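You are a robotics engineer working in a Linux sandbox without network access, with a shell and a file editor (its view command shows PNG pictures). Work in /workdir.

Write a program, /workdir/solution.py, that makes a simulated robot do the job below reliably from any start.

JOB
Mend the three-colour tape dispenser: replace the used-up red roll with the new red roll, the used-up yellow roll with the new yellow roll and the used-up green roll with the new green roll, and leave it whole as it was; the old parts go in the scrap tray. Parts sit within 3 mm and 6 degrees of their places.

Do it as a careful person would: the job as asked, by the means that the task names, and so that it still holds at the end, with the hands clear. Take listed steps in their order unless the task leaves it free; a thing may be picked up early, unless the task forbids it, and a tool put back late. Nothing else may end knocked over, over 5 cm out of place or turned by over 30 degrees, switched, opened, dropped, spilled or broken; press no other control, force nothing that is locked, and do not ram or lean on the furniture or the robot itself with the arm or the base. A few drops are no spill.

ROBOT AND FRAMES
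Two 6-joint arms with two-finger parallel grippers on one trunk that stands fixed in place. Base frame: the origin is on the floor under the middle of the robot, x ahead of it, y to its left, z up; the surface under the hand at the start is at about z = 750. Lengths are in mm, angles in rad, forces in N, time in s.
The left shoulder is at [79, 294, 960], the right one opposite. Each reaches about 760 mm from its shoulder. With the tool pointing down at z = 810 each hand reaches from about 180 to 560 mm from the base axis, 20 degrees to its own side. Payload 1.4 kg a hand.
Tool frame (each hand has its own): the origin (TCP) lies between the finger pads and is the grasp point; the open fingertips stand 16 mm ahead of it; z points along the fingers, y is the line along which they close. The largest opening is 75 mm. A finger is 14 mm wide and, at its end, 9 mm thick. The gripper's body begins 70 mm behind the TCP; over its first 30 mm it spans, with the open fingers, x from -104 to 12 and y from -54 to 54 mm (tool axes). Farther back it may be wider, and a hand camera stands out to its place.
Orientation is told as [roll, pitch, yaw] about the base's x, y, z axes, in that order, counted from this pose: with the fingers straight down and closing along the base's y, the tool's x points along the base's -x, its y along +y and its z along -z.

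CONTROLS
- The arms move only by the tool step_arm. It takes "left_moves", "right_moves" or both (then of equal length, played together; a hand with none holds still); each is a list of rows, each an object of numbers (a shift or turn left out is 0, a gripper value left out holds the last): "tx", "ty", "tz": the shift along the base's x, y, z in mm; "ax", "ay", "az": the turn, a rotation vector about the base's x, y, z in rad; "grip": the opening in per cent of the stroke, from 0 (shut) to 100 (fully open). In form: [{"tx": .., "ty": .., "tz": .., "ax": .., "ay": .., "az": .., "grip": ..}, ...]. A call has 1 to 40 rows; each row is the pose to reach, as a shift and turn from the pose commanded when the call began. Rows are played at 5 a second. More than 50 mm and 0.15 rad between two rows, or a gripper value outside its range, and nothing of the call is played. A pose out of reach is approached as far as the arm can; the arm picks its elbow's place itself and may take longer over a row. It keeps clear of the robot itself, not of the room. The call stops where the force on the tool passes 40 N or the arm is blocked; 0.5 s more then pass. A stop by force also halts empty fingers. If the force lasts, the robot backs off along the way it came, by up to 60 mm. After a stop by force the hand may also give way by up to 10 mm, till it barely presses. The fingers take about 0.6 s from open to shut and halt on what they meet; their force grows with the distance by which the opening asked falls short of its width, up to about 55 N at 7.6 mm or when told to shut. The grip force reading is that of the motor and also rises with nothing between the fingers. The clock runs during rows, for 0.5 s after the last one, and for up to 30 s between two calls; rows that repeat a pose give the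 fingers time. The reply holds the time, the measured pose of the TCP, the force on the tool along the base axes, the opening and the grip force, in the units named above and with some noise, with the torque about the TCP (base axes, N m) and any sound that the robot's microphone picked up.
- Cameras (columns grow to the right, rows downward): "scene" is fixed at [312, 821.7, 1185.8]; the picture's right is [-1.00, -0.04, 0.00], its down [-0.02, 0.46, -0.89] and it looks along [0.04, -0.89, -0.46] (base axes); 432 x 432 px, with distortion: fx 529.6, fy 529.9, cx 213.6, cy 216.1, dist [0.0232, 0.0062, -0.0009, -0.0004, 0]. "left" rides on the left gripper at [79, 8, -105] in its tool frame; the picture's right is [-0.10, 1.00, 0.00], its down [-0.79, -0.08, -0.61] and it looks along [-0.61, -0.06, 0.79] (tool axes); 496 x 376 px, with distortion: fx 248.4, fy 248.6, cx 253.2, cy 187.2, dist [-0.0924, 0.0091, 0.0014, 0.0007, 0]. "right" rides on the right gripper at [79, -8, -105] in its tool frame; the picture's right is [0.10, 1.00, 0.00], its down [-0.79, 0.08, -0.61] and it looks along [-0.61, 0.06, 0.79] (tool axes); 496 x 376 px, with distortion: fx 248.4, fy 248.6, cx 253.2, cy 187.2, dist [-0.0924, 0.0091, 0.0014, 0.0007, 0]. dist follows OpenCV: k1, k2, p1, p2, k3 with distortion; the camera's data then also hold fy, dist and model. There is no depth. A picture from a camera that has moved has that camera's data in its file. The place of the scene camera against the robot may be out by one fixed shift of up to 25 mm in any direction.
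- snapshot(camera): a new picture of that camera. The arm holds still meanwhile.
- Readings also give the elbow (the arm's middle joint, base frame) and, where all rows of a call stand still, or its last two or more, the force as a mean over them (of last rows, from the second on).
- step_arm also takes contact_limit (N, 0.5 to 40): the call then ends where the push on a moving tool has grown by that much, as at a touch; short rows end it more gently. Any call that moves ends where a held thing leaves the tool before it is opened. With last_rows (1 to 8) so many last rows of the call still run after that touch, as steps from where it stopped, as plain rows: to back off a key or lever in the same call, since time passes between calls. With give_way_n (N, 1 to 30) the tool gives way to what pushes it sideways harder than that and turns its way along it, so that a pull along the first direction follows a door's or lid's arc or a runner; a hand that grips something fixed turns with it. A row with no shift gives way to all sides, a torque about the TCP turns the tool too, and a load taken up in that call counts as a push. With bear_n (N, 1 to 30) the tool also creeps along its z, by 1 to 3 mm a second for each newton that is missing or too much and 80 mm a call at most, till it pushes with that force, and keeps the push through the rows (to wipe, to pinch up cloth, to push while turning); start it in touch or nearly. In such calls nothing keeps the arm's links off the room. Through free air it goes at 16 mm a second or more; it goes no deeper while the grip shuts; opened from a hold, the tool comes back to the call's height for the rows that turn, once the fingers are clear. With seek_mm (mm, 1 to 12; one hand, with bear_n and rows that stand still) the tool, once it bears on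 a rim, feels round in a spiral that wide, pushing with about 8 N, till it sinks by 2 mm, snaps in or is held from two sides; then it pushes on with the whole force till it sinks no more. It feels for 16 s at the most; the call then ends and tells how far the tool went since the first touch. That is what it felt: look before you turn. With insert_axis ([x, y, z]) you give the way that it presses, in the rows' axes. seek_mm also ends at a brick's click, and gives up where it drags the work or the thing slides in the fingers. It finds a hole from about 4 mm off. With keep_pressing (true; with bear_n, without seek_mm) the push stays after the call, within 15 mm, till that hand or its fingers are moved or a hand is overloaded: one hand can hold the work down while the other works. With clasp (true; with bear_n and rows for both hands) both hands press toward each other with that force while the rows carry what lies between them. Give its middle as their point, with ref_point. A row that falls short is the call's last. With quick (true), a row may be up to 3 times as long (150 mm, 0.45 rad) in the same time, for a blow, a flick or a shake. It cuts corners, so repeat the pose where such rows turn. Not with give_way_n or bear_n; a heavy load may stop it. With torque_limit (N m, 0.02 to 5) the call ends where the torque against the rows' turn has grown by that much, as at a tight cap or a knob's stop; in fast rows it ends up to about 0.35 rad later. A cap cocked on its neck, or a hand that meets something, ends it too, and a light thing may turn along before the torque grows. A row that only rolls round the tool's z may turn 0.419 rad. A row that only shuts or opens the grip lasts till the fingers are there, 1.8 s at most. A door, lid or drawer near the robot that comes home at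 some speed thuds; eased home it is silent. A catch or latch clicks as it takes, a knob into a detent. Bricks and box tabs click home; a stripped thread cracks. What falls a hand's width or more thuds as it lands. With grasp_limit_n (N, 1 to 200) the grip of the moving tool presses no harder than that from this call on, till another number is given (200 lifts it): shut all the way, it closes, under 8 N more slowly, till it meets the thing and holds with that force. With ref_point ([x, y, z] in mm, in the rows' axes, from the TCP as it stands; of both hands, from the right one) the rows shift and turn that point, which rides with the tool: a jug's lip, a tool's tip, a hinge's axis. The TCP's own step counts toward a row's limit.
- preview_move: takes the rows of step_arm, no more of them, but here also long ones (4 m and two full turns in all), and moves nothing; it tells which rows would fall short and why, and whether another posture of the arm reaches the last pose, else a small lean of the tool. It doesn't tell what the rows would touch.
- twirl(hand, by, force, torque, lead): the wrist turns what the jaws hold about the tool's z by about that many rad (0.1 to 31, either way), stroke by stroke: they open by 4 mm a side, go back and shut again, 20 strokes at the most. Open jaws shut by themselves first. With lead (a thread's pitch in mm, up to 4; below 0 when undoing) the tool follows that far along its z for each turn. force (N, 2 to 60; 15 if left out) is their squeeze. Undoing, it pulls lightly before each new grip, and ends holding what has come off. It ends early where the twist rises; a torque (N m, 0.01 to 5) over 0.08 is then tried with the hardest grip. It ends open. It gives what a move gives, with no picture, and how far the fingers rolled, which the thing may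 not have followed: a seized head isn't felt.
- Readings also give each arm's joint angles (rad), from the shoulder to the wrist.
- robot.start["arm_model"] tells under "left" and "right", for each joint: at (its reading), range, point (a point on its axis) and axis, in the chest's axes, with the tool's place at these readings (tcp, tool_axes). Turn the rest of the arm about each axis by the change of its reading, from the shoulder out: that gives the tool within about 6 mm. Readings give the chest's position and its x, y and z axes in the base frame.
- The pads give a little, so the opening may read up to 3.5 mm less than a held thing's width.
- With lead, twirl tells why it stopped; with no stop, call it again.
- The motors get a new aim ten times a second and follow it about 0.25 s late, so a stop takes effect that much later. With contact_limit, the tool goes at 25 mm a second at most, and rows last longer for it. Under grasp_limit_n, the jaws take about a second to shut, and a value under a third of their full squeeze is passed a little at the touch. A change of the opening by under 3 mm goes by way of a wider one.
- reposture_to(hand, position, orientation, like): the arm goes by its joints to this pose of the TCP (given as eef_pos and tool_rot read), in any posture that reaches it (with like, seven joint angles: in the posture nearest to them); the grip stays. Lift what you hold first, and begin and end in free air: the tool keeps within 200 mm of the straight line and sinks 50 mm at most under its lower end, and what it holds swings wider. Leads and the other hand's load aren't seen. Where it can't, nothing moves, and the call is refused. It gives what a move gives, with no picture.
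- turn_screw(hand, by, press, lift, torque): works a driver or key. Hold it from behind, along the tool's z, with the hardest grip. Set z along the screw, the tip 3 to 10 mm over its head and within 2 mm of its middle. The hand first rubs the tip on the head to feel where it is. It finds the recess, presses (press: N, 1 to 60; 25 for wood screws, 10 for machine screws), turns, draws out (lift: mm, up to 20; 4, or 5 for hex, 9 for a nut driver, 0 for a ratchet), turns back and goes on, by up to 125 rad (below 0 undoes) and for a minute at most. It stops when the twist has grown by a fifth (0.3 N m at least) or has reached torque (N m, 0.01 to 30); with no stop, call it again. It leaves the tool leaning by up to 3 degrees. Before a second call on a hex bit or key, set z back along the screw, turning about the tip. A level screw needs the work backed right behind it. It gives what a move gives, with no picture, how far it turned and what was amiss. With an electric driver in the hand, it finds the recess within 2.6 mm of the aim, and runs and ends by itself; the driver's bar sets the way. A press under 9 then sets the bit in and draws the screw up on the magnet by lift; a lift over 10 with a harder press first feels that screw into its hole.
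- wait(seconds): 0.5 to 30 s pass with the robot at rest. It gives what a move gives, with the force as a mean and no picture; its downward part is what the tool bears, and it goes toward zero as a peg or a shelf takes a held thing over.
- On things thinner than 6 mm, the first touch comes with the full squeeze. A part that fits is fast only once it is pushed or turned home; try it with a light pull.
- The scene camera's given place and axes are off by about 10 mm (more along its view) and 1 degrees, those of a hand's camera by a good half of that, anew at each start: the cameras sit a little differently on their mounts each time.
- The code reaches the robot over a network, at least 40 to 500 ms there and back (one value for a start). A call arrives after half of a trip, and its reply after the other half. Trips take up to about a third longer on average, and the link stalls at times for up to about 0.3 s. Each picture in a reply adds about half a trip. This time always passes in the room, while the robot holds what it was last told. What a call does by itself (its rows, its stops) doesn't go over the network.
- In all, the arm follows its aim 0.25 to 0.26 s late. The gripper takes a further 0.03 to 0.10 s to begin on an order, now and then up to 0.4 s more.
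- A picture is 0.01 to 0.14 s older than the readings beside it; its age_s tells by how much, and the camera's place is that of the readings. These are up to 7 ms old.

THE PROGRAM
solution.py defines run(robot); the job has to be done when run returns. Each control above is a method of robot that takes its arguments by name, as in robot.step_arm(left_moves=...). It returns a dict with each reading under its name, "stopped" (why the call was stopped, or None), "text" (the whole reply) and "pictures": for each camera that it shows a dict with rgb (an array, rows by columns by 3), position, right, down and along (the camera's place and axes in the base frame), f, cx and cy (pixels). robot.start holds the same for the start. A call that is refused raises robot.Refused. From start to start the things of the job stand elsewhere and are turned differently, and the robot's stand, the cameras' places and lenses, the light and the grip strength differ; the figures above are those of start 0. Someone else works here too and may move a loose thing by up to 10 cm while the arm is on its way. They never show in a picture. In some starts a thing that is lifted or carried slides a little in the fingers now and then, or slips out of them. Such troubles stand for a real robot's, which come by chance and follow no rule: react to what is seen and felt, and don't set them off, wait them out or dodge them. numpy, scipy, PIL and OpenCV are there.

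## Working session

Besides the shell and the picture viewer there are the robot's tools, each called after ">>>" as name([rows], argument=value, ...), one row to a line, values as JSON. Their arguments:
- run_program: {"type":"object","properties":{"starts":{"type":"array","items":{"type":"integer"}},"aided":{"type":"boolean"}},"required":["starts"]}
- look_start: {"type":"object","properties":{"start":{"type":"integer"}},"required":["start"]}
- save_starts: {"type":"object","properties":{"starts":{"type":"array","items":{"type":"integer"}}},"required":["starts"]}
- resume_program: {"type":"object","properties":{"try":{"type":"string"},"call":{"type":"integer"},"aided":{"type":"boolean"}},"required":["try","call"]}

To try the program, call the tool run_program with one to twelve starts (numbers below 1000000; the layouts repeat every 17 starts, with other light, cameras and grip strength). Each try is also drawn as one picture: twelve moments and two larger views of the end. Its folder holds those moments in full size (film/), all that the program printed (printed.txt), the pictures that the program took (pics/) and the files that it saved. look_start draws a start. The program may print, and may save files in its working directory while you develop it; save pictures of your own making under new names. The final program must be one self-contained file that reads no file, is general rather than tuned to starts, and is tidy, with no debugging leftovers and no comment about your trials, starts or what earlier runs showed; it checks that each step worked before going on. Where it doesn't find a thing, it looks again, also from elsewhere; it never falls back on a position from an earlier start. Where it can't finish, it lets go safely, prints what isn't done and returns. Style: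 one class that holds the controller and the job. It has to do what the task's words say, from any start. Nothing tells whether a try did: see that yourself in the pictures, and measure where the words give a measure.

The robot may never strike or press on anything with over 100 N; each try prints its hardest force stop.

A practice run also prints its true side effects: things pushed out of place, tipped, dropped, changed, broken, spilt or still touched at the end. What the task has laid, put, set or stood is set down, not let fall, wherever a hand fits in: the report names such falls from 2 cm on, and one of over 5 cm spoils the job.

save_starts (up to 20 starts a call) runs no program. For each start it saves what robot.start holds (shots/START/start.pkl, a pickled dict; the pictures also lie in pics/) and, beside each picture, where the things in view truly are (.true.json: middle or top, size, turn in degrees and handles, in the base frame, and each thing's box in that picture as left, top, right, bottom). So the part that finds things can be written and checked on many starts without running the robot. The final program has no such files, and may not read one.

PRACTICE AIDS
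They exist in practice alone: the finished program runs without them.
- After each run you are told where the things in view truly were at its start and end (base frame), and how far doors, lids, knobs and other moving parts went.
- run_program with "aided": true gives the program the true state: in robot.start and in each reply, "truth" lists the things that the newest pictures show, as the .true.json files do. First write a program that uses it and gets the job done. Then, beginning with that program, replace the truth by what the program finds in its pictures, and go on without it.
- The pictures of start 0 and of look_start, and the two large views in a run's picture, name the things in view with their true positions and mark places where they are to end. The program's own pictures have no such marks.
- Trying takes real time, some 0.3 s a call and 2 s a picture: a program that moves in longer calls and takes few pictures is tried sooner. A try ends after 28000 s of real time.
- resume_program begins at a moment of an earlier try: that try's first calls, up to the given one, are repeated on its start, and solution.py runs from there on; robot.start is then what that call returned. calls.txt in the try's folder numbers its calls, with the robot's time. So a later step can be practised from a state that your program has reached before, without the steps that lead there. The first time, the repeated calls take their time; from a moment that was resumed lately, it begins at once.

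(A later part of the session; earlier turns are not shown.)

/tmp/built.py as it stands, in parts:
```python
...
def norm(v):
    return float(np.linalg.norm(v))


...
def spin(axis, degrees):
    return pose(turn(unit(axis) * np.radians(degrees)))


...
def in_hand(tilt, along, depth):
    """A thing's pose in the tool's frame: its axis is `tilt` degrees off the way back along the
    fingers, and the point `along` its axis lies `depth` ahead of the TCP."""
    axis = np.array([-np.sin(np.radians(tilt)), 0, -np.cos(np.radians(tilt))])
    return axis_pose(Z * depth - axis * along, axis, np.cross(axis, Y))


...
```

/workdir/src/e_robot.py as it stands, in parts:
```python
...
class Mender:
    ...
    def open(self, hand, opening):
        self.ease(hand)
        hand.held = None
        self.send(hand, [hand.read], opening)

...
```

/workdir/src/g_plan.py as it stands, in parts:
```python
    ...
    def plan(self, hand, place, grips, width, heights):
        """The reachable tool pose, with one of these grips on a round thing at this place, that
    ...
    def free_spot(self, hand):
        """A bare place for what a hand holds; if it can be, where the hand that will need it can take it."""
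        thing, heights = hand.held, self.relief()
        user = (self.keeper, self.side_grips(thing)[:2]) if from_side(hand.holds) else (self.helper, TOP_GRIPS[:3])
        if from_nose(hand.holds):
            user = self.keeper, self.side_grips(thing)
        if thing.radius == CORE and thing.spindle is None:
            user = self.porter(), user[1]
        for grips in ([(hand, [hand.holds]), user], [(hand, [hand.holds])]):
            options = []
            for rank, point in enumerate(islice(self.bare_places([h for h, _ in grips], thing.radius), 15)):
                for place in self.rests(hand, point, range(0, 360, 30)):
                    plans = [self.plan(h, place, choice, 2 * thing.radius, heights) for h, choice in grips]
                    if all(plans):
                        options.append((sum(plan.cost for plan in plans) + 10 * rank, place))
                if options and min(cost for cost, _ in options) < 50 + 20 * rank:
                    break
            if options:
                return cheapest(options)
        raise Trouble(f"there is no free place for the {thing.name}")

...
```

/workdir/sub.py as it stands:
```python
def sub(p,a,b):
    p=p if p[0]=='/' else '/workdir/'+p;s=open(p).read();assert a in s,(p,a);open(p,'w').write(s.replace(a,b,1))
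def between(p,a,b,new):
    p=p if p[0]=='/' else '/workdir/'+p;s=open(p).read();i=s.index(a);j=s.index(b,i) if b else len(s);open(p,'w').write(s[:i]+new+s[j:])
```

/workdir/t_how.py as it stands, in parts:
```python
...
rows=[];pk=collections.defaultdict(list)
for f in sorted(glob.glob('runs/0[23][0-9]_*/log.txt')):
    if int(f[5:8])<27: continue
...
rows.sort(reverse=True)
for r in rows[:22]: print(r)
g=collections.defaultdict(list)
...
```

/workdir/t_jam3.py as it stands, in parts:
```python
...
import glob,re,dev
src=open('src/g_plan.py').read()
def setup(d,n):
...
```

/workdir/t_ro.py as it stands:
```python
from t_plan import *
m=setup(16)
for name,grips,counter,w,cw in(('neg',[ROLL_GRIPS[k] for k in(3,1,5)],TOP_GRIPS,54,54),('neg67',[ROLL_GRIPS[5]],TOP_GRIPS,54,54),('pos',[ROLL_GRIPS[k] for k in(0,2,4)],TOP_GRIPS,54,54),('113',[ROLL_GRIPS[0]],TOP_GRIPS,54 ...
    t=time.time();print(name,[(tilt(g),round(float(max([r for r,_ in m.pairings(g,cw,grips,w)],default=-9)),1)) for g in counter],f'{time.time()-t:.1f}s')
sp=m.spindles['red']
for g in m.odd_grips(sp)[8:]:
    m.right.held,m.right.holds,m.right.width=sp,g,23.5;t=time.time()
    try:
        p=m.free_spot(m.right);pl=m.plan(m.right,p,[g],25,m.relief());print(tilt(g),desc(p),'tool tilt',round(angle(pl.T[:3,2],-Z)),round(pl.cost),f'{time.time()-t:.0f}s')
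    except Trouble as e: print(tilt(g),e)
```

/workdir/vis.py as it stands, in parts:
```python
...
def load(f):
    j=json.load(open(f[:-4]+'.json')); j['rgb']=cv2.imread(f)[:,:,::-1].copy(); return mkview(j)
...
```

```bash
cd /workdir; python3 - <<'EOF'
from sub import sub,between
sub('src/g_plan.py','''                    if all(plans):
                        options.append((sum(plan.cost for plan in plans) + 10 * rank, place))
''','''                    if all(plans):
                        on_collar = max(0, -place[2, 0] - 0.55)
                        options.append((sum(plan.cost for plan in plans) + 10 * rank + 400 * on_collar, place))
''')
EOF
python3 t_ro.py | tail -8; awk 'length>120{print FILENAME": "FNR}' src/*.py
```

```text
-165 [460.    0.  773.5] ax[  0  77 -64] tool tilt 36 68 11s
-171 [460.    0.  773.5] ax[  0  77 -64] tool tilt 41 89 12s
-156 [460.    0.  773.5] ax[  0  87 -50] tool tilt 37 82 6s
180 [460.    0.  773.5] ax[ 38  66 -64] tool tilt 50 5 5s
-149 [460.    0.  773.5] ax[  0  87 -50] tool tilt 31 85 9s
171 [460.    0.  773.5] ax[  0  87 -50] tool tilt 51 14 2s
-142 [468.   32.  773.5] ax[-43  75 -50] tool tilt 25 63 12s
162 [460.    0.  773.5] ax[  0  87 -50] tool tilt 42 14 2s
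```

```bash
cd /workdir; python3 - <<'EOF'
from sub import sub,between
between('src/g_plan.py','        sides = [in_hand(tilt, -6 * (thing','\n    @staticmethod\n    def pairings','''        bare = thing.radius == DRUM
        sides = [in_hand(tilt, -6 * bare, 10) for tilt in (90, -90, 77, -103, 67, -113, 54, -126)]
        ends = [in_hand(tilt, 0, 18) for tilt in (-18, -9, 24, 31, 0, 15)] if bare else TOP_GRIPS
        return sides + [grip @ spin(Y, 180) for grip in ends]
''')
EOF
python3 t_ro.py | tail -6; grep -n "def odd_grips" -A9 src/g_plan.py
```

```text
162 [460.    0.  773.5] ax[  0  87 -50] tool tilt 42 14 2s
171 [460.    0.  773.5] ax[  0  87 -50] tool tilt 51 14 3s
-156 [460.    0.  773.5] ax[  0  87 -50] tool tilt 37 82 8s
-149 [460.    0.  773.5] ax[  0  87 -50] tool tilt 31 85 9s
180 [460.    0.  773.5] ax[ 38  66 -64] tool tilt 50 5 5s
-165 [460.    0.  773.5] ax[  0  77 -64] tool tilt 36 68 13s
171:    def odd_grips(thing):
172-        """Grips that are good only for getting a thing out of an awkward place."""
173-        bare = thing.radius == DRUM
174-        sides = [in_hand(tilt, -6 * bare, 10) for tilt in (90, -90, 77, -103, 67, -113, 54, -126)]
175-        ends = [in_hand(tilt, 0, 18) for tilt in (-18, -9, 24, 31, 0, 15)] if bare else TOP_GRIPS
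176-        return sides + [grip @ spin(Y, 180) for grip in ends]
177-
178-    @staticmethod
179-    def pairings(holds, held_width, grips, width):
180-        """The roomiest ways to add one of these grips to a hold, with the fingers of both hands between
```

>>> run_program(starts=[196,197,198,199,200,201,202,203,205,214], aided=true)

```text
start 196: the program ran to its end; ended at 761 s after 412 calls; force stops 0; side effects: none; picture: runs/037_start196/film.png
truly, at the start (base frame, mm): three-colour tape dispenser middle [451.0, 85.0, 778.0], turned -84.0 degrees; ribbed spindle middle [468.0, 142.0, 795.0], turned -89.0 degrees; ribbed spindle middle [474.0, 88.0, 795.0], turned -89.0 degrees; ribbed spindle middle [479.0, 34.0, 795.0], turned -89.0 degrees; red roll middle [539.0, -361.0, 759.0], turned -7.0 degrees; yellow roll middle [406.0, -114.0, 759.0], turned -170.0 degrees; green roll middle [624.0, -100.0, 759.0], turned 116.0 degrees; used-up red roll middle [468.0, 142.0, 795.0], turned 97.0 degrees; used-up yellow roll middle [474.0, 88.0, 795.0], turned 97.0 degrees; used-up green roll middle [479.0, 34.0, 795.0], turned 97.0 degrees; scrap top [459.0, 300.0, 754.0], turned -59.0 degrees; supply tray middle [495.0, -240.0, 756.0], turned -90.0 degrees; scrap tray middle [459.0, 300.0, 762.0], turned -59.0 degrees
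truly, at the end (base frame, mm): three-colour tape dispenser middle [451.0, 85.0, 778.0], turned -84.0 degrees; ribbed spindle middle [468.0, 142.0, 795.0], turned -174.0 degrees; ribbed spindle middle [474.0, 88.0, 795.0], turned -174.0 degrees; ribbed spindle middle [479.0, 35.0, 795.0], turned -174.0 degrees; red roll middle [468.0, 142.0, 795.0], turned -174.0 degrees; yellow roll middle [474.0, 88.0, 795.0], turned 6.0 degrees; green roll middle [479.0, 35.0, 795.0], turned 6.0 degrees; used-up red roll middle [397.0, 296.0, 771.0], turned 75.0 degrees; used-up yellow roll middle [507.0, 324.0, 771.0], turned 121.0 degrees; used-up green roll middle [455.0, 265.0, 771.0], turned 76.0 degrees; scrap top [459.0, 300.0, 754.0], turned -59.0 degrees; scrap tray middle [459.0, 300.0, 762.0], turned -59.0 degrees; supply tray middle [495.0, -240.0, 756.0], turned -90.0 degrees; stapler arm middle [431.0, -751.0, 791.0], turned to -0.0 degrees (shut 0.0, open 9.0)
truly, parts that move: tape end slides from 0 (shut) to 90 (open) mm: 0 at the start, 0 to 0 on the way, 0 at the end; stapler arm turns from 0 (shut) to 9 (open) degrees: -0 at the start, -0 to -0 on the way, -0 at the end; front right aerial turns from 0 (shut) to -75 (open) degrees: -16.2 at the start, -16.2 to -16.2 on the way, -16.2 at the end; router power button slides from 0 (shut) to 2 (open) mm: -0 at the start, -0 to -0 on the way, -0 at the end
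the used-up red roll has moved in the left hand
The dispenser is mended.

start 197: the program ran to its end; ended at 875 s after 471 calls; force stops 0; side effects: none; picture: runs/037_start197/film.png
truly, at the start (base frame, mm): three-colour tape dispenser middle [360.0, -169.0, 778.0], turned -98.0 degrees; ribbed spindle middle [390.0, -119.0, 795.0], turned -103.0 degrees; ribbed spindle middle [382.0, -173.0, 795.0], turned -103.0 degrees; ribbed spindle middle [374.0, -226.0, 795.0], turned -103.0 degrees; red roll middle [222.0, -45.0, 759.0], turned -178.0 degrees; yellow roll middle [189.0, -434.0, 759.0], turned 168.0 degrees; green roll middle [439.0, -454.0, 759.0], turned 72.0 degrees; used-up red roll middle [390.0, -119.0, 795.0], turned 82.0 degrees; used-up yellow roll middle [382.0, -173.0, 795.0], turned 82.0 degrees; used-up green roll middle [374.0, -226.0, 795.0], turned 82.0 degrees; scrap top [245.0, 114.0, 754.0], turned -112.0 degrees; supply tray middle [295.0, -340.0, 756.0], turned -90.0 degrees; scrap tray middle [245.0, 114.0, 762.0], turned -112.0 degrees; tape spindle middle [522.0, -113.0, 787.0], turned 90.0 degrees; empty tape core middle [522.0, -117.0, 787.0], turned 100.0 degrees; tape dispenser middle [512.0, -113.0, 776.0], turned -90.0 degrees
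truly, at the end (base frame, mm): three-colour tape dispenser middle [360.0, -169.0, 778.0], turned -98.0 degrees; ribbed spindle middle [390.0, -120.0, 795.0], turned 171.0 degrees; ribbed spindle middle [382.0, -173.0, 795.0], turned -9.0 degrees; ribbed spindle middle [375.0, -226.0, 795.0], turned 171.0 degrees; red roll middle [390.0, -120.0, 795.0], turned -9.0 degrees; yellow roll middle [382.0, -173.0, 795.0], turned 171.0 degrees; green roll middle [375.0, -226.0, 795.0], turned 172.0 degrees; used-up red roll middle [277.0, 129.0, 771.0], turned -36.0 degrees; used-up yellow roll middle [256.0, 79.0, 771.0], turned -23.0 degrees; used-up green roll middle [235.0, 152.0, 771.0], turned -158.0 degrees; scrap top [246.0, 113.0, 754.0], turned -113.0 degrees; supply tray middle [295.0, -341.0, 756.0], turned -90.0 degrees; tape end middle [477.0, -271.0, 756.0], slid to 0.0 (shut 0.0, open 90.0); clear tape roll middle [501.0, -272.0, 756.0], turned -90.0 degrees; scrap tray middle [246.0, 113.0, 762.0], turned -113.0 degrees; empty tape core middle [522.0, -117.0, 787.0], turned 100.0 degrees
truly, parts that move: front right aerial turns from 0 (shut) to -75 (open) degrees: -16.2 at the start, -16.2 to -16.2 on the way, -16.2 at the end; tape end slides from 0 (shut) to 90 (open) mm: 0 at the start, 0 to 0 on the way, 0 at the end; router power button slides from 0 (shut) to 2 (open) mm: -0 at the start, -0 to -0 on the way, -0 at the end; right aerial turns from 0 (shut) to -75 (open) degrees: -5.1 at the start, -5.1 to -5.1 on the way, -5.1 at the end; pairing button slides from 0 (shut) to 2 (open) mm: -0 at the start, -0 to -0 on the way, -0 at the end; front left aerial turns from 0 (shut) to 75 (open) degrees: 63.7 at the start, 63.7 to 63.7 on the way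, 63.7 at the end; stapler arm turns from 0 (shut) to 9 (open) degrees: -0 at the start, -0 to -0 on the way, -0 at the end
the left hand does not get hold of the new red roll
The dispenser is mended.

start 198: the program ran to its end; ended at 776 s after 410 calls; force stops 0; side effects: none; picture: runs/037_start198/film.png
truly, at the start (base frame, mm): three-colour tape dispenser middle [475.0, 83.0, 778.0], turned -84.0 degrees; ribbed spindle middle [492.0, 139.0, 795.0], turned -89.0 degrees; ribbed spindle middle [498.0, 85.0, 795.0], turned -89.0 degrees; ribbed spindle middle [503.0, 32.0, 795.0], turned -89.0 degrees; red roll middle [403.0, -249.0, 763.0], turned -120.0 degrees; yellow roll middle [625.0, -92.0, 759.0], turned -85.0 degrees; green roll middle [409.0, -80.0, 759.0], turned -165.0 degrees; used-up red roll middle [492.0, 139.0, 795.0], turned 96.0 degrees; used-up yellow roll middle [498.0, 85.0, 795.0], turned 96.0 degrees; used-up green roll middle [503.0, 32.0, 795.0], turned 96.0 degrees; scrap top [444.0, 344.0, 754.0], turned -53.0 degrees; scrap tray middle [444.0, 344.0, 762.0], turned -53.0 degrees; stapler arm middle [431.0, -701.0, 791.0], turned to -0.0 degrees (shut 0.0, open 9.0); supply tray middle [476.0, -233.0, 756.0], turned -93.0 degrees; stapler middle [430.0, -700.0, 766.0], turned -20.0 degrees
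truly, at the end (base frame, mm): three-colour tape dispenser middle [475.0, 83.0, 778.0], turned -84.0 degrees; ribbed spindle middle [492.0, 140.0, 795.0], turned 6.0 degrees; ribbed spindle middle [498.0, 86.0, 795.0], turned -174.0 degrees; ribbed spindle middle [503.0, 32.0, 795.0], turned 6.0 degrees; red roll middle [492.0, 140.0, 795.0], turned -174.0 degrees; yellow roll middle [498.0, 86.0, 795.0], turned -174.0 degrees; green roll middle [503.0, 32.0, 795.0], turned 6.0 degrees; used-up red roll middle [490.0, 373.0, 771.0], turned 127.0 degrees; used-up yellow roll middle [409.0, 311.0, 771.0], turned 127.0 degrees; used-up green roll middle [434.0, 370.0, 771.0], turned -97.0 degrees; scrap top [444.0, 344.0, 754.0], turned -53.0 degrees; scrap tray middle [444.0, 344.0, 762.0], turned -53.0 degrees; supply tray middle [476.0, -233.0, 756.0], turned -93.0 degrees; stapler arm middle [431.0, -701.0, 791.0], turned to -0.0 degrees (shut 0.0, open 9.0); stapler middle [430.0, -700.0, 766.0], turned -20.0 degrees
truly, parts that move: stapler arm turns from 0 (shut) to 9 (open) degrees: -0 at the start, -0 to -0 on the way, -0 at the end; tape end slides from 0 (shut) to 90 (open) mm: 0 at the start, 0 to 0 on the way, 0 at the end; right aerial turns from 0 (shut) to -75 (open) degrees: -5.1 at the start, -5.1 to -5.1 on the way, -5.1 at the end; front right aerial turns from 0 (shut) to -75 (open) degrees: -16.2 at the start, -16.2 to -16.2 on the way, -16.2 at the end; router power button slides from 0 (shut) to 2 (open) mm: -0 at the start, -0 to -0 on the way, -0 at the end
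The dispenser is mended.

start 199: the program ran to its end; ended at 939 s after 422 calls; force stops 0; side effects: none; picture: runs/037_start199/film.png
truly, at the start (base frame, mm): three-colour tape dispenser middle [297.0, 49.0, 778.0], turned -130.0 degrees; ribbed spindle middle [349.0, 76.0, 795.0], turned -135.0 degrees; ribbed spindle middle [314.0, 35.0, 795.0], turned -135.0 degrees; ribbed spindle middle [279.0, -7.0, 795.0], turned -135.0 degrees; red roll middle [232.0, -137.0, 759.0], turned -164.0 degrees; yellow roll middle [416.0, -126.0, 759.0], turned -4.0 degrees; green roll middle [324.0, -271.0, 763.0], turned -122.0 degrees; used-up red roll middle [349.0, 76.0, 795.0], turned 50.0 degrees; used-up yellow roll middle [314.0, 35.0, 795.0], turned 50.0 degrees; used-up green roll middle [279.0, -7.0, 795.0], turned 50.0 degrees; scrap top [415.0, 280.0, 754.0], turned -116.0 degrees; scrap tray middle [415.0, 280.0, 762.0], turned -116.0 degrees; supply tray middle [308.0, -263.0, 756.0], turned -91.0 degrees; tape end middle [527.0, -171.0, 756.0], slid to 0.0 (shut 0.0, open 90.0); empty tape core middle [572.0, -16.0, 787.0], turned 100.0 degrees; tape spindle middle [572.0, -13.0, 787.0], turned 90.0 degrees
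truly, at the end (base frame, mm): three-colour tape dispenser middle [297.0, 49.0, 778.0], turned -130.0 degrees; ribbed spindle middle [349.0, 76.0, 795.0], turned 139.0 degrees; ribbed spindle middle [314.0, 34.0, 795.0], turned 140.0 degrees; ribbed spindle middle [279.0, -7.0, 795.0], turned -40.0 degrees; red roll middle [349.0, 76.0, 795.0], turned -41.0 degrees; yellow roll middle [314.0, 34.0, 795.0], turned -40.0 degrees; green roll middle [279.0, -7.0, 795.0], turned 140.0 degrees; used-up red roll middle [465.0, 260.0, 771.0], turned -116.0 degrees; used-up yellow roll middle [370.0, 304.0, 771.0], turned -116.0 degrees; used-up green roll middle [417.0, 285.0, 771.0], turned -116.0 degrees; scrap top [415.0, 280.0, 754.0], turned -116.0 degrees; supply tray middle [307.0, -263.0, 756.0], turned -91.0 degrees; scrap tray middle [415.0, 280.0, 762.0], turned -116.0 degrees; tape end middle [527.0, -171.0, 756.0], slid to 0.0 (shut 0.0, open 90.0); stapler arm middle [281.0, -750.0, 791.0], turned to -0.0 degrees (shut 0.0, open 9.0); clear tape roll middle [551.0, -172.0, 756.0], turned -90.0 degrees
truly, parts that move: tape end slides from 0 (shut) to 90 (open) mm: 0 at the start, 0 to 0 on the way, 0 at the end; front right aerial turns from 0 (shut) to -75 (open) degrees: -16.2 at the start, -16.2 to -16.2 on the way, -16.2 at the end; stapler arm turns from 0 (shut) to 9 (open) degrees: -0 at the start, -0 to -0 on the way, -0 at the end; pairing button slides from 0 (shut) to 2 (open) mm: -0 at the start, -0 to -0 on the way, -0 at the end; right aerial turns from 0 (shut) to -75 (open) degrees: -5.1 at the start, -5.1 to -5.1 on the way, -5.1 at the end; router power button slides from 0 (shut) to 2 (open) mm: -0 at the start, -0 to -0 on the way, -0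 at the end
The dispenser is mended.

start 200: the program ran to its end; ended at 782 s after 414 calls; force stops 0; side effects: none; picture: runs/037_start200/film.png
truly, at the start (base frame, mm): three-colour tape dispenser middle [375.0, -9.0, 778.0], turned -128.0 degrees; ribbed spindle middle [426.0, 19.0, 795.0], turned -132.0 degrees; ribbed spindle middle [393.0, -23.0, 795.0], turned -132.0 degrees; ribbed spindle middle [360.0, -66.0, 795.0], turned -132.0 degrees; red roll middle [476.0, -284.0, 763.0], turned -52.0 degrees; yellow roll middle [340.0, -404.0, 759.0], turned 141.0 degrees; green roll middle [263.0, -193.0, 759.0], turned 84.0 degrees; used-up red roll middle [426.0, 19.0, 795.0], turned 53.0 degrees; used-up yellow roll middle [393.0, -23.0, 795.0], turned 53.0 degrees; used-up green roll middle [360.0, -66.0, 795.0], turned 53.0 degrees; scrap top [388.0, 237.0, 754.0], turned -85.0 degrees; scrap tray middle [388.0, 237.0, 762.0], turned -85.0 degrees; supply tray middle [395.0, -290.0, 756.0], turned -90.0 degrees; tape end middle [577.0, -221.0, 756.0], slid to 0.0 (shut 0.0, open 90.0); clear tape roll middle [601.0, -222.0, 756.0], turned -90.0 degrees; empty tape core middle [622.0, -67.0, 787.0], turned 100.0 degrees
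truly, at the end (base frame, mm): three-colour tape dispenser middle [375.0, -9.0, 778.0], turned -128.0 degrees; ribbed spindle middle [427.0, 20.0, 795.0], turned 142.0 degrees; ribbed spindle middle [393.0, -24.0, 795.0], turned 142.0 degrees; ribbed spindle middle [360.0, -65.0, 795.0], turned 142.0 degrees; red roll middle [427.0, 20.0, 795.0], turned 142.0 degrees; yellow roll middle [393.0, -24.0, 795.0], turned -38.0 degrees; green roll middle [360.0, -65.0, 795.0], turned -38.0 degrees; used-up red roll middle [440.0, 238.0, 771.0], turned 95.0 degrees; used-up yellow roll middle [359.0, 233.0, 771.0], turned 95.0 degrees; used-up green roll middle [394.0, 263.0, 771.0], turned 139.0 degrees; scrap top [388.0, 237.0, 754.0], turned -85.0 degrees; supply tray middle [395.0, -290.0, 756.0], turned -90.0 degrees; scrap tray middle [388.0, 237.0, 762.0], turned -85.0 degrees; tape end middle [577.0, -221.0, 756.0], slid to 0.0 (shut 0.0, open 90.0); clear tape roll middle [601.0, -222.0, 756.0], turned -90.0 degrees; stapler arm middle [331.0, -801.0, 791.0], turned to -0.0 degrees (shut 0.0, open 9.0)
truly, parts that move: tape end slides from 0 (shut) to 90 (open) mm: 0 at the start, 0 to 0 on the way, 0 at the end; front right aerial turns from 0 (shut) to -75 (open) degrees: -16.2 at the start, -16.2 to -16.2 on the way, -16.2 at the end; right aerial turns from 0 (shut) to -75 (open) degrees: -5.1 at the start, -5.1 to -5.1 on the way, -5.1 at the end; stapler arm turns from 0 (shut) to 9 (open) degrees: -0 at the start, -0 to -0 on the way, -0 at the end
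The dispenser is mended.

start 201: the program ran to its end; ended at 936 s after 442 calls; force stops 0; side effects: none; picture: runs/037_start201/film.png
truly, at the start (base frame, mm): three-colour tape dispenser middle [462.0, -36.0, 778.0], turned -58.0 degrees; ribbed spindle middle [453.0, 22.0, 795.0], turned -62.0 degrees; ribbed spindle middle [482.0, -24.0, 795.0], turned -62.0 degrees; ribbed spindle middle [510.0, -70.0, 795.0], turned -62.0 degrees; red roll middle [418.0, -298.0, 763.0], turned -85.0 degrees; yellow roll middle [486.0, -375.0, 759.0], turned 50.0 degrees; green roll middle [505.0, -274.0, 763.0], turned 25.0 degrees; used-up red roll middle [453.0, 22.0, 795.0], turned 123.0 degrees; used-up yellow roll middle [482.0, -24.0, 795.0], turned 123.0 degrees; used-up green roll middle [510.0, -70.0, 795.0], turned 123.0 degrees; scrap top [411.0, 190.0, 754.0], turned -98.0 degrees; supply tray middle [418.0, -297.0, 756.0], turned -85.0 degrees; scrap tray middle [411.0, 190.0, 762.0], turned -98.0 degrees; clear tape roll middle [651.0, -222.0, 756.0], turned -90.0 degrees; empty tape core middle [672.0, -67.0, 787.0], turned 100.0 degrees; tape dispenser middle [662.0, -63.0, 776.0], turned -90.0 degrees
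truly, at the end (base frame, mm): three-colour tape dispenser middle [462.0, -36.0, 778.0], turned -58.0 degrees; ribbed spindle middle [453.0, 22.0, 795.0], turned -148.0 degrees; ribbed spindle middle [481.0, -23.0, 795.0], turned 32.0 degrees; ribbed spindle middle [509.0, -70.0, 795.0], turned 32.0 degrees; red roll middle [453.0, 22.0, 795.0], turned -148.0 degrees; yellow roll middle [481.0, -23.0, 795.0], turned 32.0 degrees; green roll middle [509.0, -70.0, 795.0], turned -148.0 degrees; used-up red roll middle [463.0, 179.0, 771.0], turned -99.0 degrees; used-up yellow roll middle [362.0, 190.0, 771.0], turned 81.0 degrees; used-up green roll middle [410.0, 188.0, 771.0], turned 82.0 degrees; scrap top [411.0, 186.0, 754.0], turned -99.0 degrees; supply tray middle [419.0, -300.0, 756.0], turned -86.0 degrees; scrap tray middle [411.0, 186.0, 762.0], turned -99.0 degrees; clear tape roll middle [651.0, -222.0, 756.0], turned -90.0 degrees
truly, parts that move: right aerial turns from 0 (shut) to -75 (open) degrees: -5.1 at the start, -5.1 to -5.1 on the way, -5.1 at the end; tape end slides from 0 (shut) to 90 (open) mm: 0 at the start, 0 to 0 on the way, 0 at the end; front right aerial turns from 0 (shut) to -75 (open) degrees: -16.2 at the start, -16.2 to -16.2 on the way, -16.2 at the end; stapler arm turns from 0 (shut) to 9 (open) degrees: -0 at the start, -0 to -0 on the way, -0 at the end; router power button slides from 0 (shut) to 2 (open) mm: -0 at the start, -0 to -0 on the way, -0 at the end
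the right hand does not see the used-up red roll
the fingers do not fit round the collar of the spindle of the red roll
the new yellow roll is not where it was
the used-up yellow roll has moved in the left hand
the used-up yellow roll has moved in the left hand
the right arm stopped: stopped in row 2 (right hand): the held thing left the tool; the commanded pose is now the measured one
the spindle is in the new yellow roll after all
The dispenser is mended.

start 202: the program ran to its end; ended at 860 s after 445 calls; force stops 0; side effects: none; picture: runs/037_start202/film.png
truly, at the start (base frame, mm): three-colour tape dispenser middle [338.0, -117.0, 778.0], turned -108.0 degrees; ribbed spindle middle [377.0, -73.0, 795.0], turned -113.0 degrees; ribbed spindle middle [360.0, -124.0, 795.0], turned -113.0 degrees; ribbed spindle middle [343.0, -176.0, 795.0], turned -113.0 degrees; red roll middle [450.0, -461.0, 759.0], turned -106.0 degrees; yellow roll middle [380.0, -316.0, 763.0], turned -169.0 degrees; green roll middle [504.0, -245.0, 759.0], turned 160.0 degrees; used-up red roll middle [377.0, -73.0, 795.0], turned 72.0 degrees; used-up yellow roll middle [360.0, -124.0, 795.0], turned 72.0 degrees; used-up green roll middle [343.0, -176.0, 795.0], turned 72.0 degrees; scrap top [413.0, 132.0, 754.0], turned -58.0 degrees; supply tray middle [395.0, -340.0, 756.0], turned -90.0 degrees; scrap tray middle [413.0, 132.0, 762.0], turned -58.0 degrees; clear tape roll middle [601.0, -272.0, 756.0], turned -90.0 degrees; empty tape core middle [622.0, -117.0, 787.0], turned 100.0 degrees; tape spindle middle [622.0, -113.0, 787.0], turned 90.0 degrees
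truly, at the end (base frame, mm): three-colour tape dispenser middle [338.0, -117.0, 778.0], turned -108.0 degrees; ribbed spindle middle [377.0, -74.0, 795.0], turned 162.0 degrees; ribbed spindle middle [361.0, -124.0, 795.0], turned 162.0 degrees; ribbed spindle middle [343.0, -176.0, 795.0], turned 162.0 degrees; red roll middle [377.0, -74.0, 795.0], turned 161.0 degrees; yellow roll middle [361.0, -124.0, 795.0], turned 162.0 degrees; green roll middle [343.0, -176.0, 795.0], turned 162.0 degrees; used-up red roll middle [463.0, 158.0, 771.0], turned 77.0 degrees; used-up yellow roll middle [394.0, 121.0, 771.0], turned 77.0 degrees; used-up green roll middle [422.0, 173.0, 771.0], turned -101.0 degrees; scrap top [415.0, 135.0, 754.0], turned -57.0 degrees; supply tray middle [395.0, -340.0, 756.0], turned -90.0 degrees; scrap tray middle [415.0, 135.0, 762.0], turned -57.0 degrees; tape end middle [577.0, -271.0, 756.0], slid to 0.0 (shut 0.0, open 90.0); clear tape roll middle [601.0, -272.0, 756.0], turned -90.0 degrees
truly, parts that move: front right aerial turns from 0 (shut) to -75 (open) degrees: -16.2 at the start, -16.2 to -16.2 on the way, -16.2 at the end; tape end slides from 0 (shut) to 90 (open) mm: 0 at the start, 0 to 0 on the way, 0 at the end; right aerial turns from 0 (shut) to -75 (open) degrees: -5.1 at the start, -5.1 to -5.1 on the way, -5.1 at the end
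the new green roll has moved in the right hand
The dispenser is mended.

start 203: the program ran to its end; ended at 778 s after 387 calls; force stops 0; side effects: none; picture: runs/037_start203/film.png
truly, at the start (base frame, mm): three-colour tape dispenser middle [325.0, 48.0, 778.0], turned -105.0 degrees; ribbed spindle middle [361.0, 94.0, 795.0], turned -109.0 degrees; ribbed spindle middle [348.0, 42.0, 795.0], turned -109.0 degrees; ribbed spindle middle [334.0, -11.0, 795.0], turned -109.0 degrees; red roll middle [485.0, -92.0, 759.0], turned -120.0 degrees; yellow roll middle [363.0, -362.0, 759.0], turned -138.0 degrees; green roll middle [315.0, -126.0, 759.0], turned -80.0 degrees; used-up red roll middle [361.0, 94.0, 795.0], turned 76.0 degrees; used-up yellow roll middle [348.0, 42.0, 795.0], turned 76.0 degrees; used-up green roll middle [334.0, -11.0, 795.0], turned 76.0 degrees; scrap top [300.0, 262.0, 754.0], turned -86.0 degrees; scrap tray middle [300.0, 262.0, 762.0], turned -86.0 degrees; supply tray middle [345.0, -240.0, 756.0], turned -90.0 degrees; empty tape core middle [572.0, -16.0, 787.0], turned 100.0 degrees; tape spindle middle [572.0, -13.0, 787.0], turned 90.0 degrees; clear tape roll middle [551.0, -172.0, 756.0], turned -90.0 degrees
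truly, at the end (base frame, mm): three-colour tape dispenser middle [325.0, 48.0, 778.0], turned -105.0 degrees; ribbed spindle middle [362.0, 94.0, 795.0], turned 165.0 degrees; ribbed spindle middle [348.0, 42.0, 795.0], turned 165.0 degrees; ribbed spindle middle [334.0, -10.0, 795.0], turned -14.0 degrees; red roll middle [362.0, 94.0, 795.0], turned -15.0 degrees; yellow roll middle [348.0, 42.0, 795.0], turned -15.0 degrees; green roll middle [334.0, -10.0, 795.0], turned -14.0 degrees; used-up red roll middle [353.0, 263.0, 771.0], turned 94.0 degrees; used-up yellow roll middle [271.0, 235.0, 771.0], turned 4.0 degrees; used-up green roll middle [326.0, 291.0, 771.0], turned -131.0 degrees; scrap top [300.0, 262.0, 754.0], turned -86.0 degrees; scrap tray middle [300.0, 262.0, 762.0], turned -86.0 degrees; supply tray middle [345.0, -240.0, 756.0], turned -90.0 degrees; stapler arm middle [281.0, -750.0, 791.0], turned to -0.0 degrees (shut 0.0, open 9.0); tape end middle [527.0, -171.0, 756.0], slid to 0.0 (shut 0.0, open 90.0); stapler middle [280.0, -750.0, 766.0], turned -20.0 degrees
truly, parts that move: front right aerial turns from 0 (shut) to -75 (open) degrees: -16.2 at the start, -16.2 to -16.2 on the way, -16.2 at the end; stapler arm turns from 0 (shut) to 9 (open) degrees: -0 at the start, -0 to -0 on the way, -0 at the end; router power button slides from 0 (shut) to 2 (open) mm: -0 at the start, -0 to -0 on the way, -0 at the end; tape end slides from 0 (shut) to 90 (open) mm: 0 at the start, 0 to 0 on the way, 0 at the end; right aerial turns from 0 (shut) to -75 (open) degrees: -5.1 at the start, -5.1 to -5.1 on the way, -5.1 at the end; pairing button slides from 0 (shut) to 2 (open) mm: -0 at the start, -0 to -0 on the way, -0 at the end
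The dispenser is mended.

start 205: the program ran to its end; ended at 789 s after 425 calls; force stops 0; side effects: none; picture: runs/037_start205/film.png
truly, at the start (base frame, mm): three-colour tape dispenser middle [326.0, -95.0, 778.0], turned -81.0 degrees; ribbed spindle middle [341.0, -38.0, 795.0], turned -86.0 degrees; ribbed spindle middle [349.0, -92.0, 795.0], turned -86.0 degrees; ribbed spindle middle [357.0, -145.0, 795.0], turned -86.0 degrees; red roll middle [493.0, -200.0, 759.0], turned 99.0 degrees; yellow roll middle [347.0, -333.0, 763.0], turned -116.0 degrees; green roll middle [370.0, -428.0, 759.0], turned -16.0 degrees; used-up red roll middle [341.0, -38.0, 795.0], turned 99.0 degrees; used-up yellow roll middle [349.0, -92.0, 795.0], turned 99.0 degrees; used-up green roll middle [357.0, -145.0, 795.0], turned 99.0 degrees; scrap top [422.0, 154.0, 754.0], turned -120.0 degrees; supply tray middle [349.0, -346.0, 756.0], turned -90.0 degrees; scrap tray middle [422.0, 154.0, 762.0], turned -120.0 degrees; clear tape roll middle [551.0, -272.0, 756.0], turned -90.0 degrees; empty tape core middle [572.0, -117.0, 787.0], turned 100.0 degrees; tape spindle middle [572.0, -113.0, 787.0], turned 90.0 degrees
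truly, at the end (base frame, mm): three-colour tape dispenser middle [327.0, -95.0, 778.0], turned -81.0 degrees; ribbed spindle middle [341.0, -38.0, 795.0], turned -170.0 degrees; ribbed spindle middle [349.0, -91.0, 795.0], turned -171.0 degrees; ribbed spindle middle [357.0, -145.0, 795.0], turned -171.0 degrees; red roll middle [341.0, -38.0, 795.0], turned 10.0 degrees; yellow roll middle [349.0, -91.0, 795.0], turned -171.0 degrees; green roll middle [357.0, -145.0, 795.0], turned -171.0 degrees; used-up red roll middle [470.0, 127.0, 771.0], turned -120.0 degrees; used-up yellow roll middle [375.0, 177.0, 771.0], turned 60.0 degrees; used-up green roll middle [417.0, 150.0, 771.0], turned 60.0 degrees; scrap top [422.0, 154.0, 754.0], turned -120.0 degrees; supply tray middle [349.0, -345.0, 756.0], turned -90.0 degrees; scrap tray middle [422.0, 154.0, 762.0], turned -120.0 degrees; clear tape roll middle [551.0, -272.0, 756.0], turned -90.0 degrees
truly, parts that move: front right aerial turns from 0 (shut) to -75 (open) degrees: -16.2 at the start, -16.2 to -16.2 on the way, -16.2 at the end; tape end slides from 0 (shut) to 90 (open) mm: 0 at the start, 0 to 0 on the way, 0 at the end; right aerial turns from 0 (shut) to -75 (open) degrees: -5.1 at the start, -5.1 to -5.1 on the way, -5.1 at the end; pairing button slides from 0 (shut) to 2 (open) mm: -0 at the start, -0 to -0 on the way, -0 at the end
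the left hand does not get hold of the used-up red roll
The dispenser is mended.

start 214: the program ran to its end; ended at 1129 s after 539 calls; force stops 0; side effects: none; picture: runs/037_start214/film.png
truly, at the start (base frame, mm): three-colour tape dispenser middle [360.0, -169.0, 778.0], turned -98.0 degrees; ribbed spindle middle [390.0, -119.0, 795.0], turned -103.0 degrees; ribbed spindle middle [382.0, -173.0, 795.0], turned -103.0 degrees; ribbed spindle middle [374.0, -226.0, 795.0], turned -103.0 degrees; red roll middle [222.0, -45.0, 759.0], turned -178.0 degrees; yellow roll middle [189.0, -434.0, 759.0], turned 168.0 degrees; green roll middle [439.0, -454.0, 759.0], turned 72.0 degrees; used-up red roll middle [390.0, -119.0, 795.0], turned 82.0 degrees; used-up yellow roll middle [382.0, -173.0, 795.0], turned 82.0 degrees; used-up green roll middle [374.0, -226.0, 795.0], turned 82.0 degrees; scrap top [245.0, 114.0, 754.0], turned -112.0 degrees; scrap tray middle [245.0, 114.0, 762.0], turned -112.0 degrees; supply tray middle [295.0, -340.0, 756.0], turned -90.0 degrees; tape spindle middle [522.0, -113.0, 787.0], turned 90.0 degrees; empty tape core middle [522.0, -117.0, 787.0], turned 100.0 degrees; clear tape roll middle [501.0, -272.0, 756.0], turned -90.0 degrees
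truly, at the end (base frame, mm): three-colour tape dispenser middle [360.0, -169.0, 778.0], turned -98.0 degrees; ribbed spindle middle [390.0, -119.0, 795.0], turned -10.0 degrees; ribbed spindle middle [383.0, -172.0, 795.0], turned -9.0 degrees; ribbed spindle middle [375.0, -225.0, 795.0], turned -8.0 degrees; red roll middle [141.0, -91.0, 759.0], turned -176.0 degrees; yellow roll middle [383.0, -172.0, 795.0], turned -9.0 degrees; green roll middle [375.0, -225.0, 795.0], turned 172.0 degrees; used-up red roll middle [390.0, -119.0, 795.0], turned 3.0 degrees; used-up yellow roll middle [273.0, 126.0, 771.0], turned -23.0 degrees; used-up green roll middle [262.0, 80.0, 771.0], turned 157.0 degrees; scrap top [244.0, 114.0, 754.0], turned -113.0 degrees; supply tray middle [295.0, -340.0, 756.0], turned -90.0 degrees; clear tape roll middle [501.0, -272.0, 756.0], turned -90.0 degrees; front right aerial middle [570.0, 253.0, 820.0], turned to -16.2 degrees (shut 0.0, open -75.0); scrap tray middle [244.0, 114.0, 762.0], turned -113.0 degrees; empty tape core middle [522.0, -117.0, 787.0], turned 100.0 degrees
truly, parts that move: front right aerial turns from 0 (shut) to -75 (open) degrees: -16.2 at the start, -16.2 to -16.2 on the way, -16.2 at the end; tape end slides from 0 (shut) to 90 (open) mm: 0 at the start, 0 to 0 on the way, 0 at the end; right aerial turns from 0 (shut) to -75 (open) degrees: -5.1 at the start, -5.1 to -5.1 on the way, -5.1 at the end; router power button slides from 0 (shut) to 2 (open) mm: -0 at the start, -0 to -0 on the way, -0 at the end; cable flap turns from 0 (shut) to 100 (open) degrees: 27 at the start, 27 to 27 on the way, 27 at the end; pairing button slides from 0 (shut) to 2 (open) mm: -0 at the start, -0 to -0 on the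 way, -0 at the end; front left aerial turns from 0 (shut) to 75 (open) degrees: 63.7 at the start, 63.7 to 63.7 on the way, 63.7 at the end; wi-fi button slides from 0 (shut) to 2 (open) mm: -0 at the start, -0 to -0 on the way, -0 at the end
the new red roll is out of the left hand's reach
the new red roll lies where neither hand can take it
the new red roll is nowhere to be seen
the new red roll is nowhere to be seen
the new red roll is nowhere to be seen
the new red roll is nowhere to be seen
the new red roll is nowhere to be seen
the new red roll is nowhere to be seen
the new red roll is nowhere to be seen
the new red roll is nowhere to be seen
the new red roll is nowhere to be seen
the new red roll is nowhere to be seen
the new red roll is nowhere to be seen
```

```bash
cd /workdir; ./G 37:214 20 75 150 | grep -v "  settle\|cam \|  state" | head -36; grep -n "^TRUNK" -A3 src/*.py | cut -c1-200; ./V 37 full 214:$(grep -m1 "out of the left hand" runs/037_start214/log.txt | sed -E 's/^\[([0-9]+).*/\1/') $(grep -m2 "spot v.*new red roll none" runs/037_start214/log.txt | tail -2 | sed -E 's/^\[([0-9]+).*/\1/')
```

```text
[21] == find_tray
[41] dispenser [ 380.9 -174.2 793.1] ax[16 99 0] [ 382. -173. 795.] tray [246.3 119.3 751.3] ax[-92 38 0] [245. 114. 762.]
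[41] red [224.7 -45.8 756.9] [222. -45. 759.]
[41] yellow [ 184.4 -439.4 760.6] [ 189. -434. 759.]
[41] green [ 436.4 -464.3 760.1] [ 439. -454. 759.]
[41] == share_work new red roll
[41] keeper right
[41] == draw_spindle red
[41] == pick left new red roll
[43] measure v43 0.05/10 [210.4 -55.8 764.7] ax[ 0 0 100] off [-14.3 -10. 7.8] 0.0deg
[43] state v43 new red roll None->None 0.05/10 paint 0.47 (was 0.05 0.47)
[43] spot v43 new red roll FOUND [169.1 -73.9 761.2] ax[ 2 1 100] sp None 0.83/104 paint 0.98
[43] RECOVER the new red roll is out of the left hand's reach
[48] == draw_spindle red
[48] RECOVER the new red roll lies where neither hand can take it
[52] == draw_spindle red
[52] == search new red roll
[55] spot v55 new red roll none None
[58] spot v58 new red roll none [140.4 -89.5 762.5] ax[10 7 99] sp None 0.63/24 paint 0.96
[61] spot v61 new red roll none None
[64] spot v64 new red roll none None
[67] spot v67 new red roll none None
[70] spot v70 new red roll none None
[73] spot v73 new red roll none None
src/c_models.py:187:TRUNK = [box((-150, -445, 780), (160, 445, 852)), box((0, 250, 850), (110, 350, 1050)),
src/c_models.py-188-         box((0, -350, 850), (110, -250, 1050))]
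src/c_models.py-189-
src/c_models.py-190-
```

View /workdir/v/m.jpg

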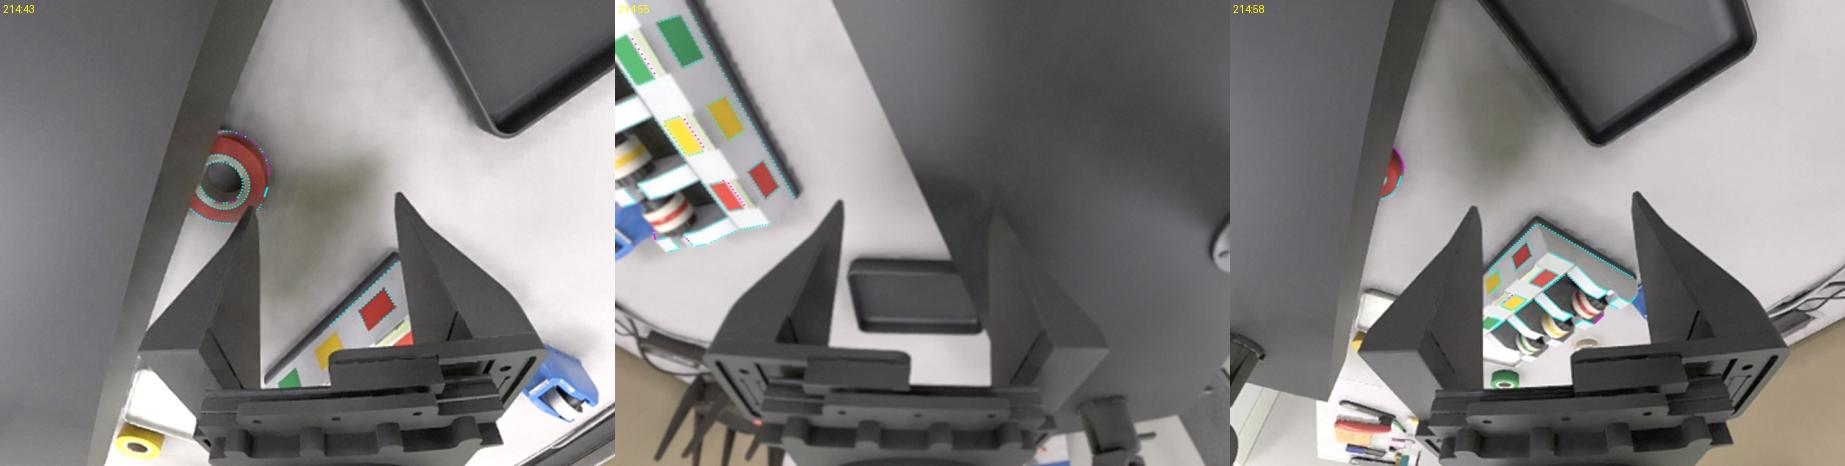

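```bash
cd /workdir; cat > t_track.py <<'EOF'
import pickle,sys,glob,numpy as np
# where loose things jumped or slid while no hand was near
for d in sorted(sum((glob.glob(f'runs/{p}') for p in sys.argv[1:]),[])):
    try: C=pickle.load(open(d+'/calls.pkl','rb'))
    except Exception: continue
    last={};ev=[]
    for i,(k,kw,r) in enumerate(C):
        for t in r.get('truth',[]):
            n=t['name']
            if 'centre' not in t or n=='ribbed spindle' or 'top' in n: continue
            c=np.array(t['centre'])
            if n in last:
                i0,c0,near=last[n]
                if np.linalg.norm(c-c0)>8 and not near and abs(c[2]-c0[2])<6 and c[2]<800: ev.append((n,i0,i+1,round(r['t']),c0[:2].astype(int).tolist(),c[:2].astype(int).tolist()))
            last[n]=[i+1,c,False]
        for n,v in last.items():
            if 'left_eef_pos' in r and min(np.linalg.norm(v[1]-r[h+'_eef_pos']) for h in('left','right'))<42: v[2]=True
    ev=[e for e in ev if e[0].split()[0] in('red','yellow','green','scrap','supply','three-colour')]
    if ev: print(d[5:],ev[:4])
EOF
python3 t_track.py '03[1467]_*' '02[6-9]_*' | cut -c1-260
```

```text
027_start33 [('green roll', 225, 226, 420, [314, -127], [302, -120])]
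027_start35 [('yellow roll', 521, 522, 965, [314, 55], [304, 56])]Traceback (most recent call last):
  File "/workdir/t_track.py", line 14, in <module>
    if np.linalg.norm(c-c0)>8 and not near and abs(c[2]-c0[2])<6 and c[2]<800: ev.append((n,i0,i+1,round(r['t']),c0[:2].astype(int).tolist(),c[:2].astype(int).tolist()))
                                                                                                         ~^^^^^
KeyError: 't'
```

```bash
cd /workdir; sed -i "s/round(r\['t'\])/round(r.get('t',0))/" t_track.py; python3 t_track.py '03[1467]_*' '02[6-9]_*' '030_*' | cut -c1-230; python3 - <<'EOF'
import pickle
C=pickle.load(open('/workdir/runs/037_start214/calls.pkl','rb'))
for i,(k,kw,r) in enumerate(C[38:58],39):
    print(i,k[:4],r.get('t'),[t['centre'] for t in r.get('truth',[]) if t['name']=='red roll'],[round(x) for x in r.get('left_eef_pos',[])],end=' | ')
EOF
```

```text
027_start33 [('green roll', 225, 226, 420, [314, -127], [302, -120])]
027_start35 [('yellow roll', 521, 522, 965, [314, 55], [304, 56])]
027_start44 [('red roll', 23, 24, 0, [221, -48], [207, -80]), ('red roll', 24, 25, 69, [207, -80], [190, -118])]
028_start19 [('red roll', 24, 25, 0, [400, -142], [436, -156])]
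028_start20 [('yellow roll', 176, 177, 380, [541, 126], [556, 179])]
028_start23 [('scrap tray', 454, 455, 972, [355, 174], [363, 170]), ('scrap tray', 483, 484, 1031, [385, 170], [389, 182])]
030_start115 [('red roll', 25, 26, 74, [476, -284], [450, -299])]
030_start120 [('yellow roll', 157, 158, 338, [347, -333], [314, -343]), ('yellow roll', 158, 159, 0, [314, -343], [277, -354])]
031_start126 [('yellow roll', 156, 157, 0, [396, -77], [427, -94]), ('yellow roll', 157, 158, 316, [427, -94], [439, -100])]
031_start129 [('green roll', 341, 342, 676, [439, -454], [432, -482]), ('green roll', 342, 343, 0, [432, -482], [425, -512]), ('green roll', 343, 344, 680, [425, -512], [422, -522])]
031_start134 [('yellow roll', 170, 171, 319, [380, -316], [347, -327]), ('yellow roll', 171, 172, 0, [347, -327], [331, -333]), ('yellow roll', 172, 173, 323, [331, -333], [318, -337])]
034_start150 [('yellow roll', 30, 31, 84, [483, -376], [424, -402])]
036_start129 [('green roll', 433, 434, 832, [389, 21], [449, -11])]
037_start201 [('yellow roll', 170, 171, 390, [486, -375], [473, -379]), ('yellow roll', 171, 172, 0, [473, -379], [407, -398])]
037_start214 [('red roll', 41, 42, 112, [222, -45], [191, -63]), ('red roll', 42, 43, 0, [191, -63], [169, -76]), ('red roll', 43, 44, 117, [169, -76], [141, -91])]
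39 step 98.8 [[222.0, -45.0, 759.0]] [300, 400, 991] | 40 step 101.3 [[222.0, -45.0, 759.0]] [246, 228, 892] | 41 snap None [[222.0, -45.0, 759.0]] [] | 42 step 111.7 [[191.0, -63.0, 760.0]] [227, -46, 825] | 43 snap None [[169.0, -76.0, 760.0]] [] | 44 step 117.0 [[141.0, -91.0, 759.0]] [226, -46, 824] | 45 step 118.2 [[141.0, -91.0, 759.0]] [226, -46, 824] | 46 step 119.3 [[141.0, -91.0, 759.0]] [226, -46, 824] | 47 step 121.2 [[141.0, -91.0, 759.0]] [226, -44, 868] | 48 step 122.1 [[141.0, -91.0, 759.0]] [226, -44, 868] | 49 step 132.5 [[141.0, -91.0, 759.0]] [226, -44, 869] | 50 step 133.8 [[141.0, -91.0, 759.0]] [226, -44, 869] | 51 step 134.7 [[141.0, -91.0, 759.0]] [226, -44, 869] | 52 step 135.6 [[141.0, -91.0, 759.0]] [226, -44, 869] | 53 step 139.9 [[141.0, -91.0, 759.0]] [298, 401, 995] | 54 step 143.6 [[141.0, -91.0, 759.0]] [298, 401, 995] | 55 snap None [[141.0, -91.0, 759.0]] [] | 56 step 148.2 [[141.0, -91.0, 759.0]] [298, 400, 995] | 57 step 151.9 [[141.0, -91.0, 759.0]] [259, 28, 890] | 58 snap None [[141.0, -91.0, 759.0]] [] | 
```

```bash
cd /workdir; for s in 196 197 201 202 205; do echo "# $s"; grep -B2 "RECOVER" runs/037_start$s/log.txt | grep -v "truth\|holds\|^--\|learn\|settle" | sed -E 's/ +/ /g; s/ t[0-9]+\]/]/' | cut -c1-125; done; sed -i "s/runs\/0\[23\]\[0-9\]_\*/runs\/037_*/; s/rows\[:22\]/rows[:3]/" t_how.py; python3 t_how.py | grep -v "^$"
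```

```text
# 196
[55] shut left for 34.0 w 33.2 True other moved 
[57] RECOVER the used-up red roll has moved in the left hand
# 197
[126] approach left to 0 err [-1. -0.3 7.6] q3 1.54
[129] RECOVER the left hand does not get hold of the new red roll
# 201
[38] measure v38 0.48/28 [336.2 111.1 907.3] ax[-64 -36 68] off [ 3.9 3.4 -0.6] 0.7deg
[38] RECOVER the right hand does not see the used-up red roll
[45] == put_down left
[49] approach left to 1 err [-0.1 -0.1 -0.6] q3 2.13
[51] RECOVER the fingers do not fit round the collar of the spindle of the red roll
[172] state v172 new yellow roll None->None 0.05/9 paint 0.29 (was 0.05 0.29)
[172] spot v172 new yellow roll none [ 393.2 -395.7 757.6] ax[ 3 0 100] sp None 0.84/88 paint 0.99
[172] RECOVER the new yellow roll is not where it was
[190] shut left for 34.0 w 33.3 True other moved 
[192] RECOVER the used-up yellow roll has moved in the left hand
[196] == set_aside left
[198] RECOVER the used-up yellow roll has moved in the left hand
[233] measure v233 0.96/173 [ 391.1 -397.5 757.7] ax[ -1 0 100] off [ 1.1 -0.1 -1.1] 0.6deg
[234] !! step_arm stopped in row 2 (right hand): the held thing left the tool; the commanded pose is now the measured one ['s
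[234] RECOVER the right arm stopped: stopped in row 2 (right hand): the held thing left the tool; the commanded pose is now t
[240] spot v240 new yellow roll FOUND [ 388.3 -394.8 763.3] ax[ -2 -4 100] sp 15.0 0.76/119 paint 0.93
[240] RECOVER the spindle is in the new yellow roll after all
# 202
[310] == set_aside right
[312] RECOVER the new green roll has moved in the right hand
# 205
[53] !! step_arm None ['heard: pop']
[53] shut left for 34.0 w 38.4 False other moved 
[53] RECOVER the left hand does not get hold of the used-up red roll
('pick', 54.0) 50 [51.3 51.4 51.6 52.7 53.2 53.4 53.7]
('pick', 34.0) 31 [32.4 32.7 33.  33.3 33.7 35.6 38.4]
('meet', 30.0) 60 [28.1 28.2 28.4 28.7 29.1 31.8 32.5]
('meet', 54.0) 29 [51.3 51.5 52.1 52.9 53.2 53.4 53.6]
(53.6, 6.1, '96 0 -28', '037_start201', '406', 'right', False)
(53.3, 6.1, '96 0 -28', '037_start205', '246', 'left', False)
(53.3, 4.7, '95 0 -33', '037_start200', '375', 'left', False)
96  17 bad 0 room [4.2 5.2 6. ]
95  4 bad 0 room [4.6 5.1 5.8]
-87 5 bad 0 room [4.7 5.1 5.5]
-92 2 bad 0 room [4.2 4.3 4.4]
-82 1 bad 0 room [5.9 5.9 5.9]
0 2.5 0 >53.6: 0 >53.3 0
2.5 3.2 0 >53.6: 0 >53.3 0
3.2 4 0 >53.6: 0 >53.3 0
4 4.6 6 >53.6: 0 >53.3 0
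4.6 5.3 11 >53.6: 0 >53.3 0
5.3 9 12 >53.6: 0 >53.3 1
```

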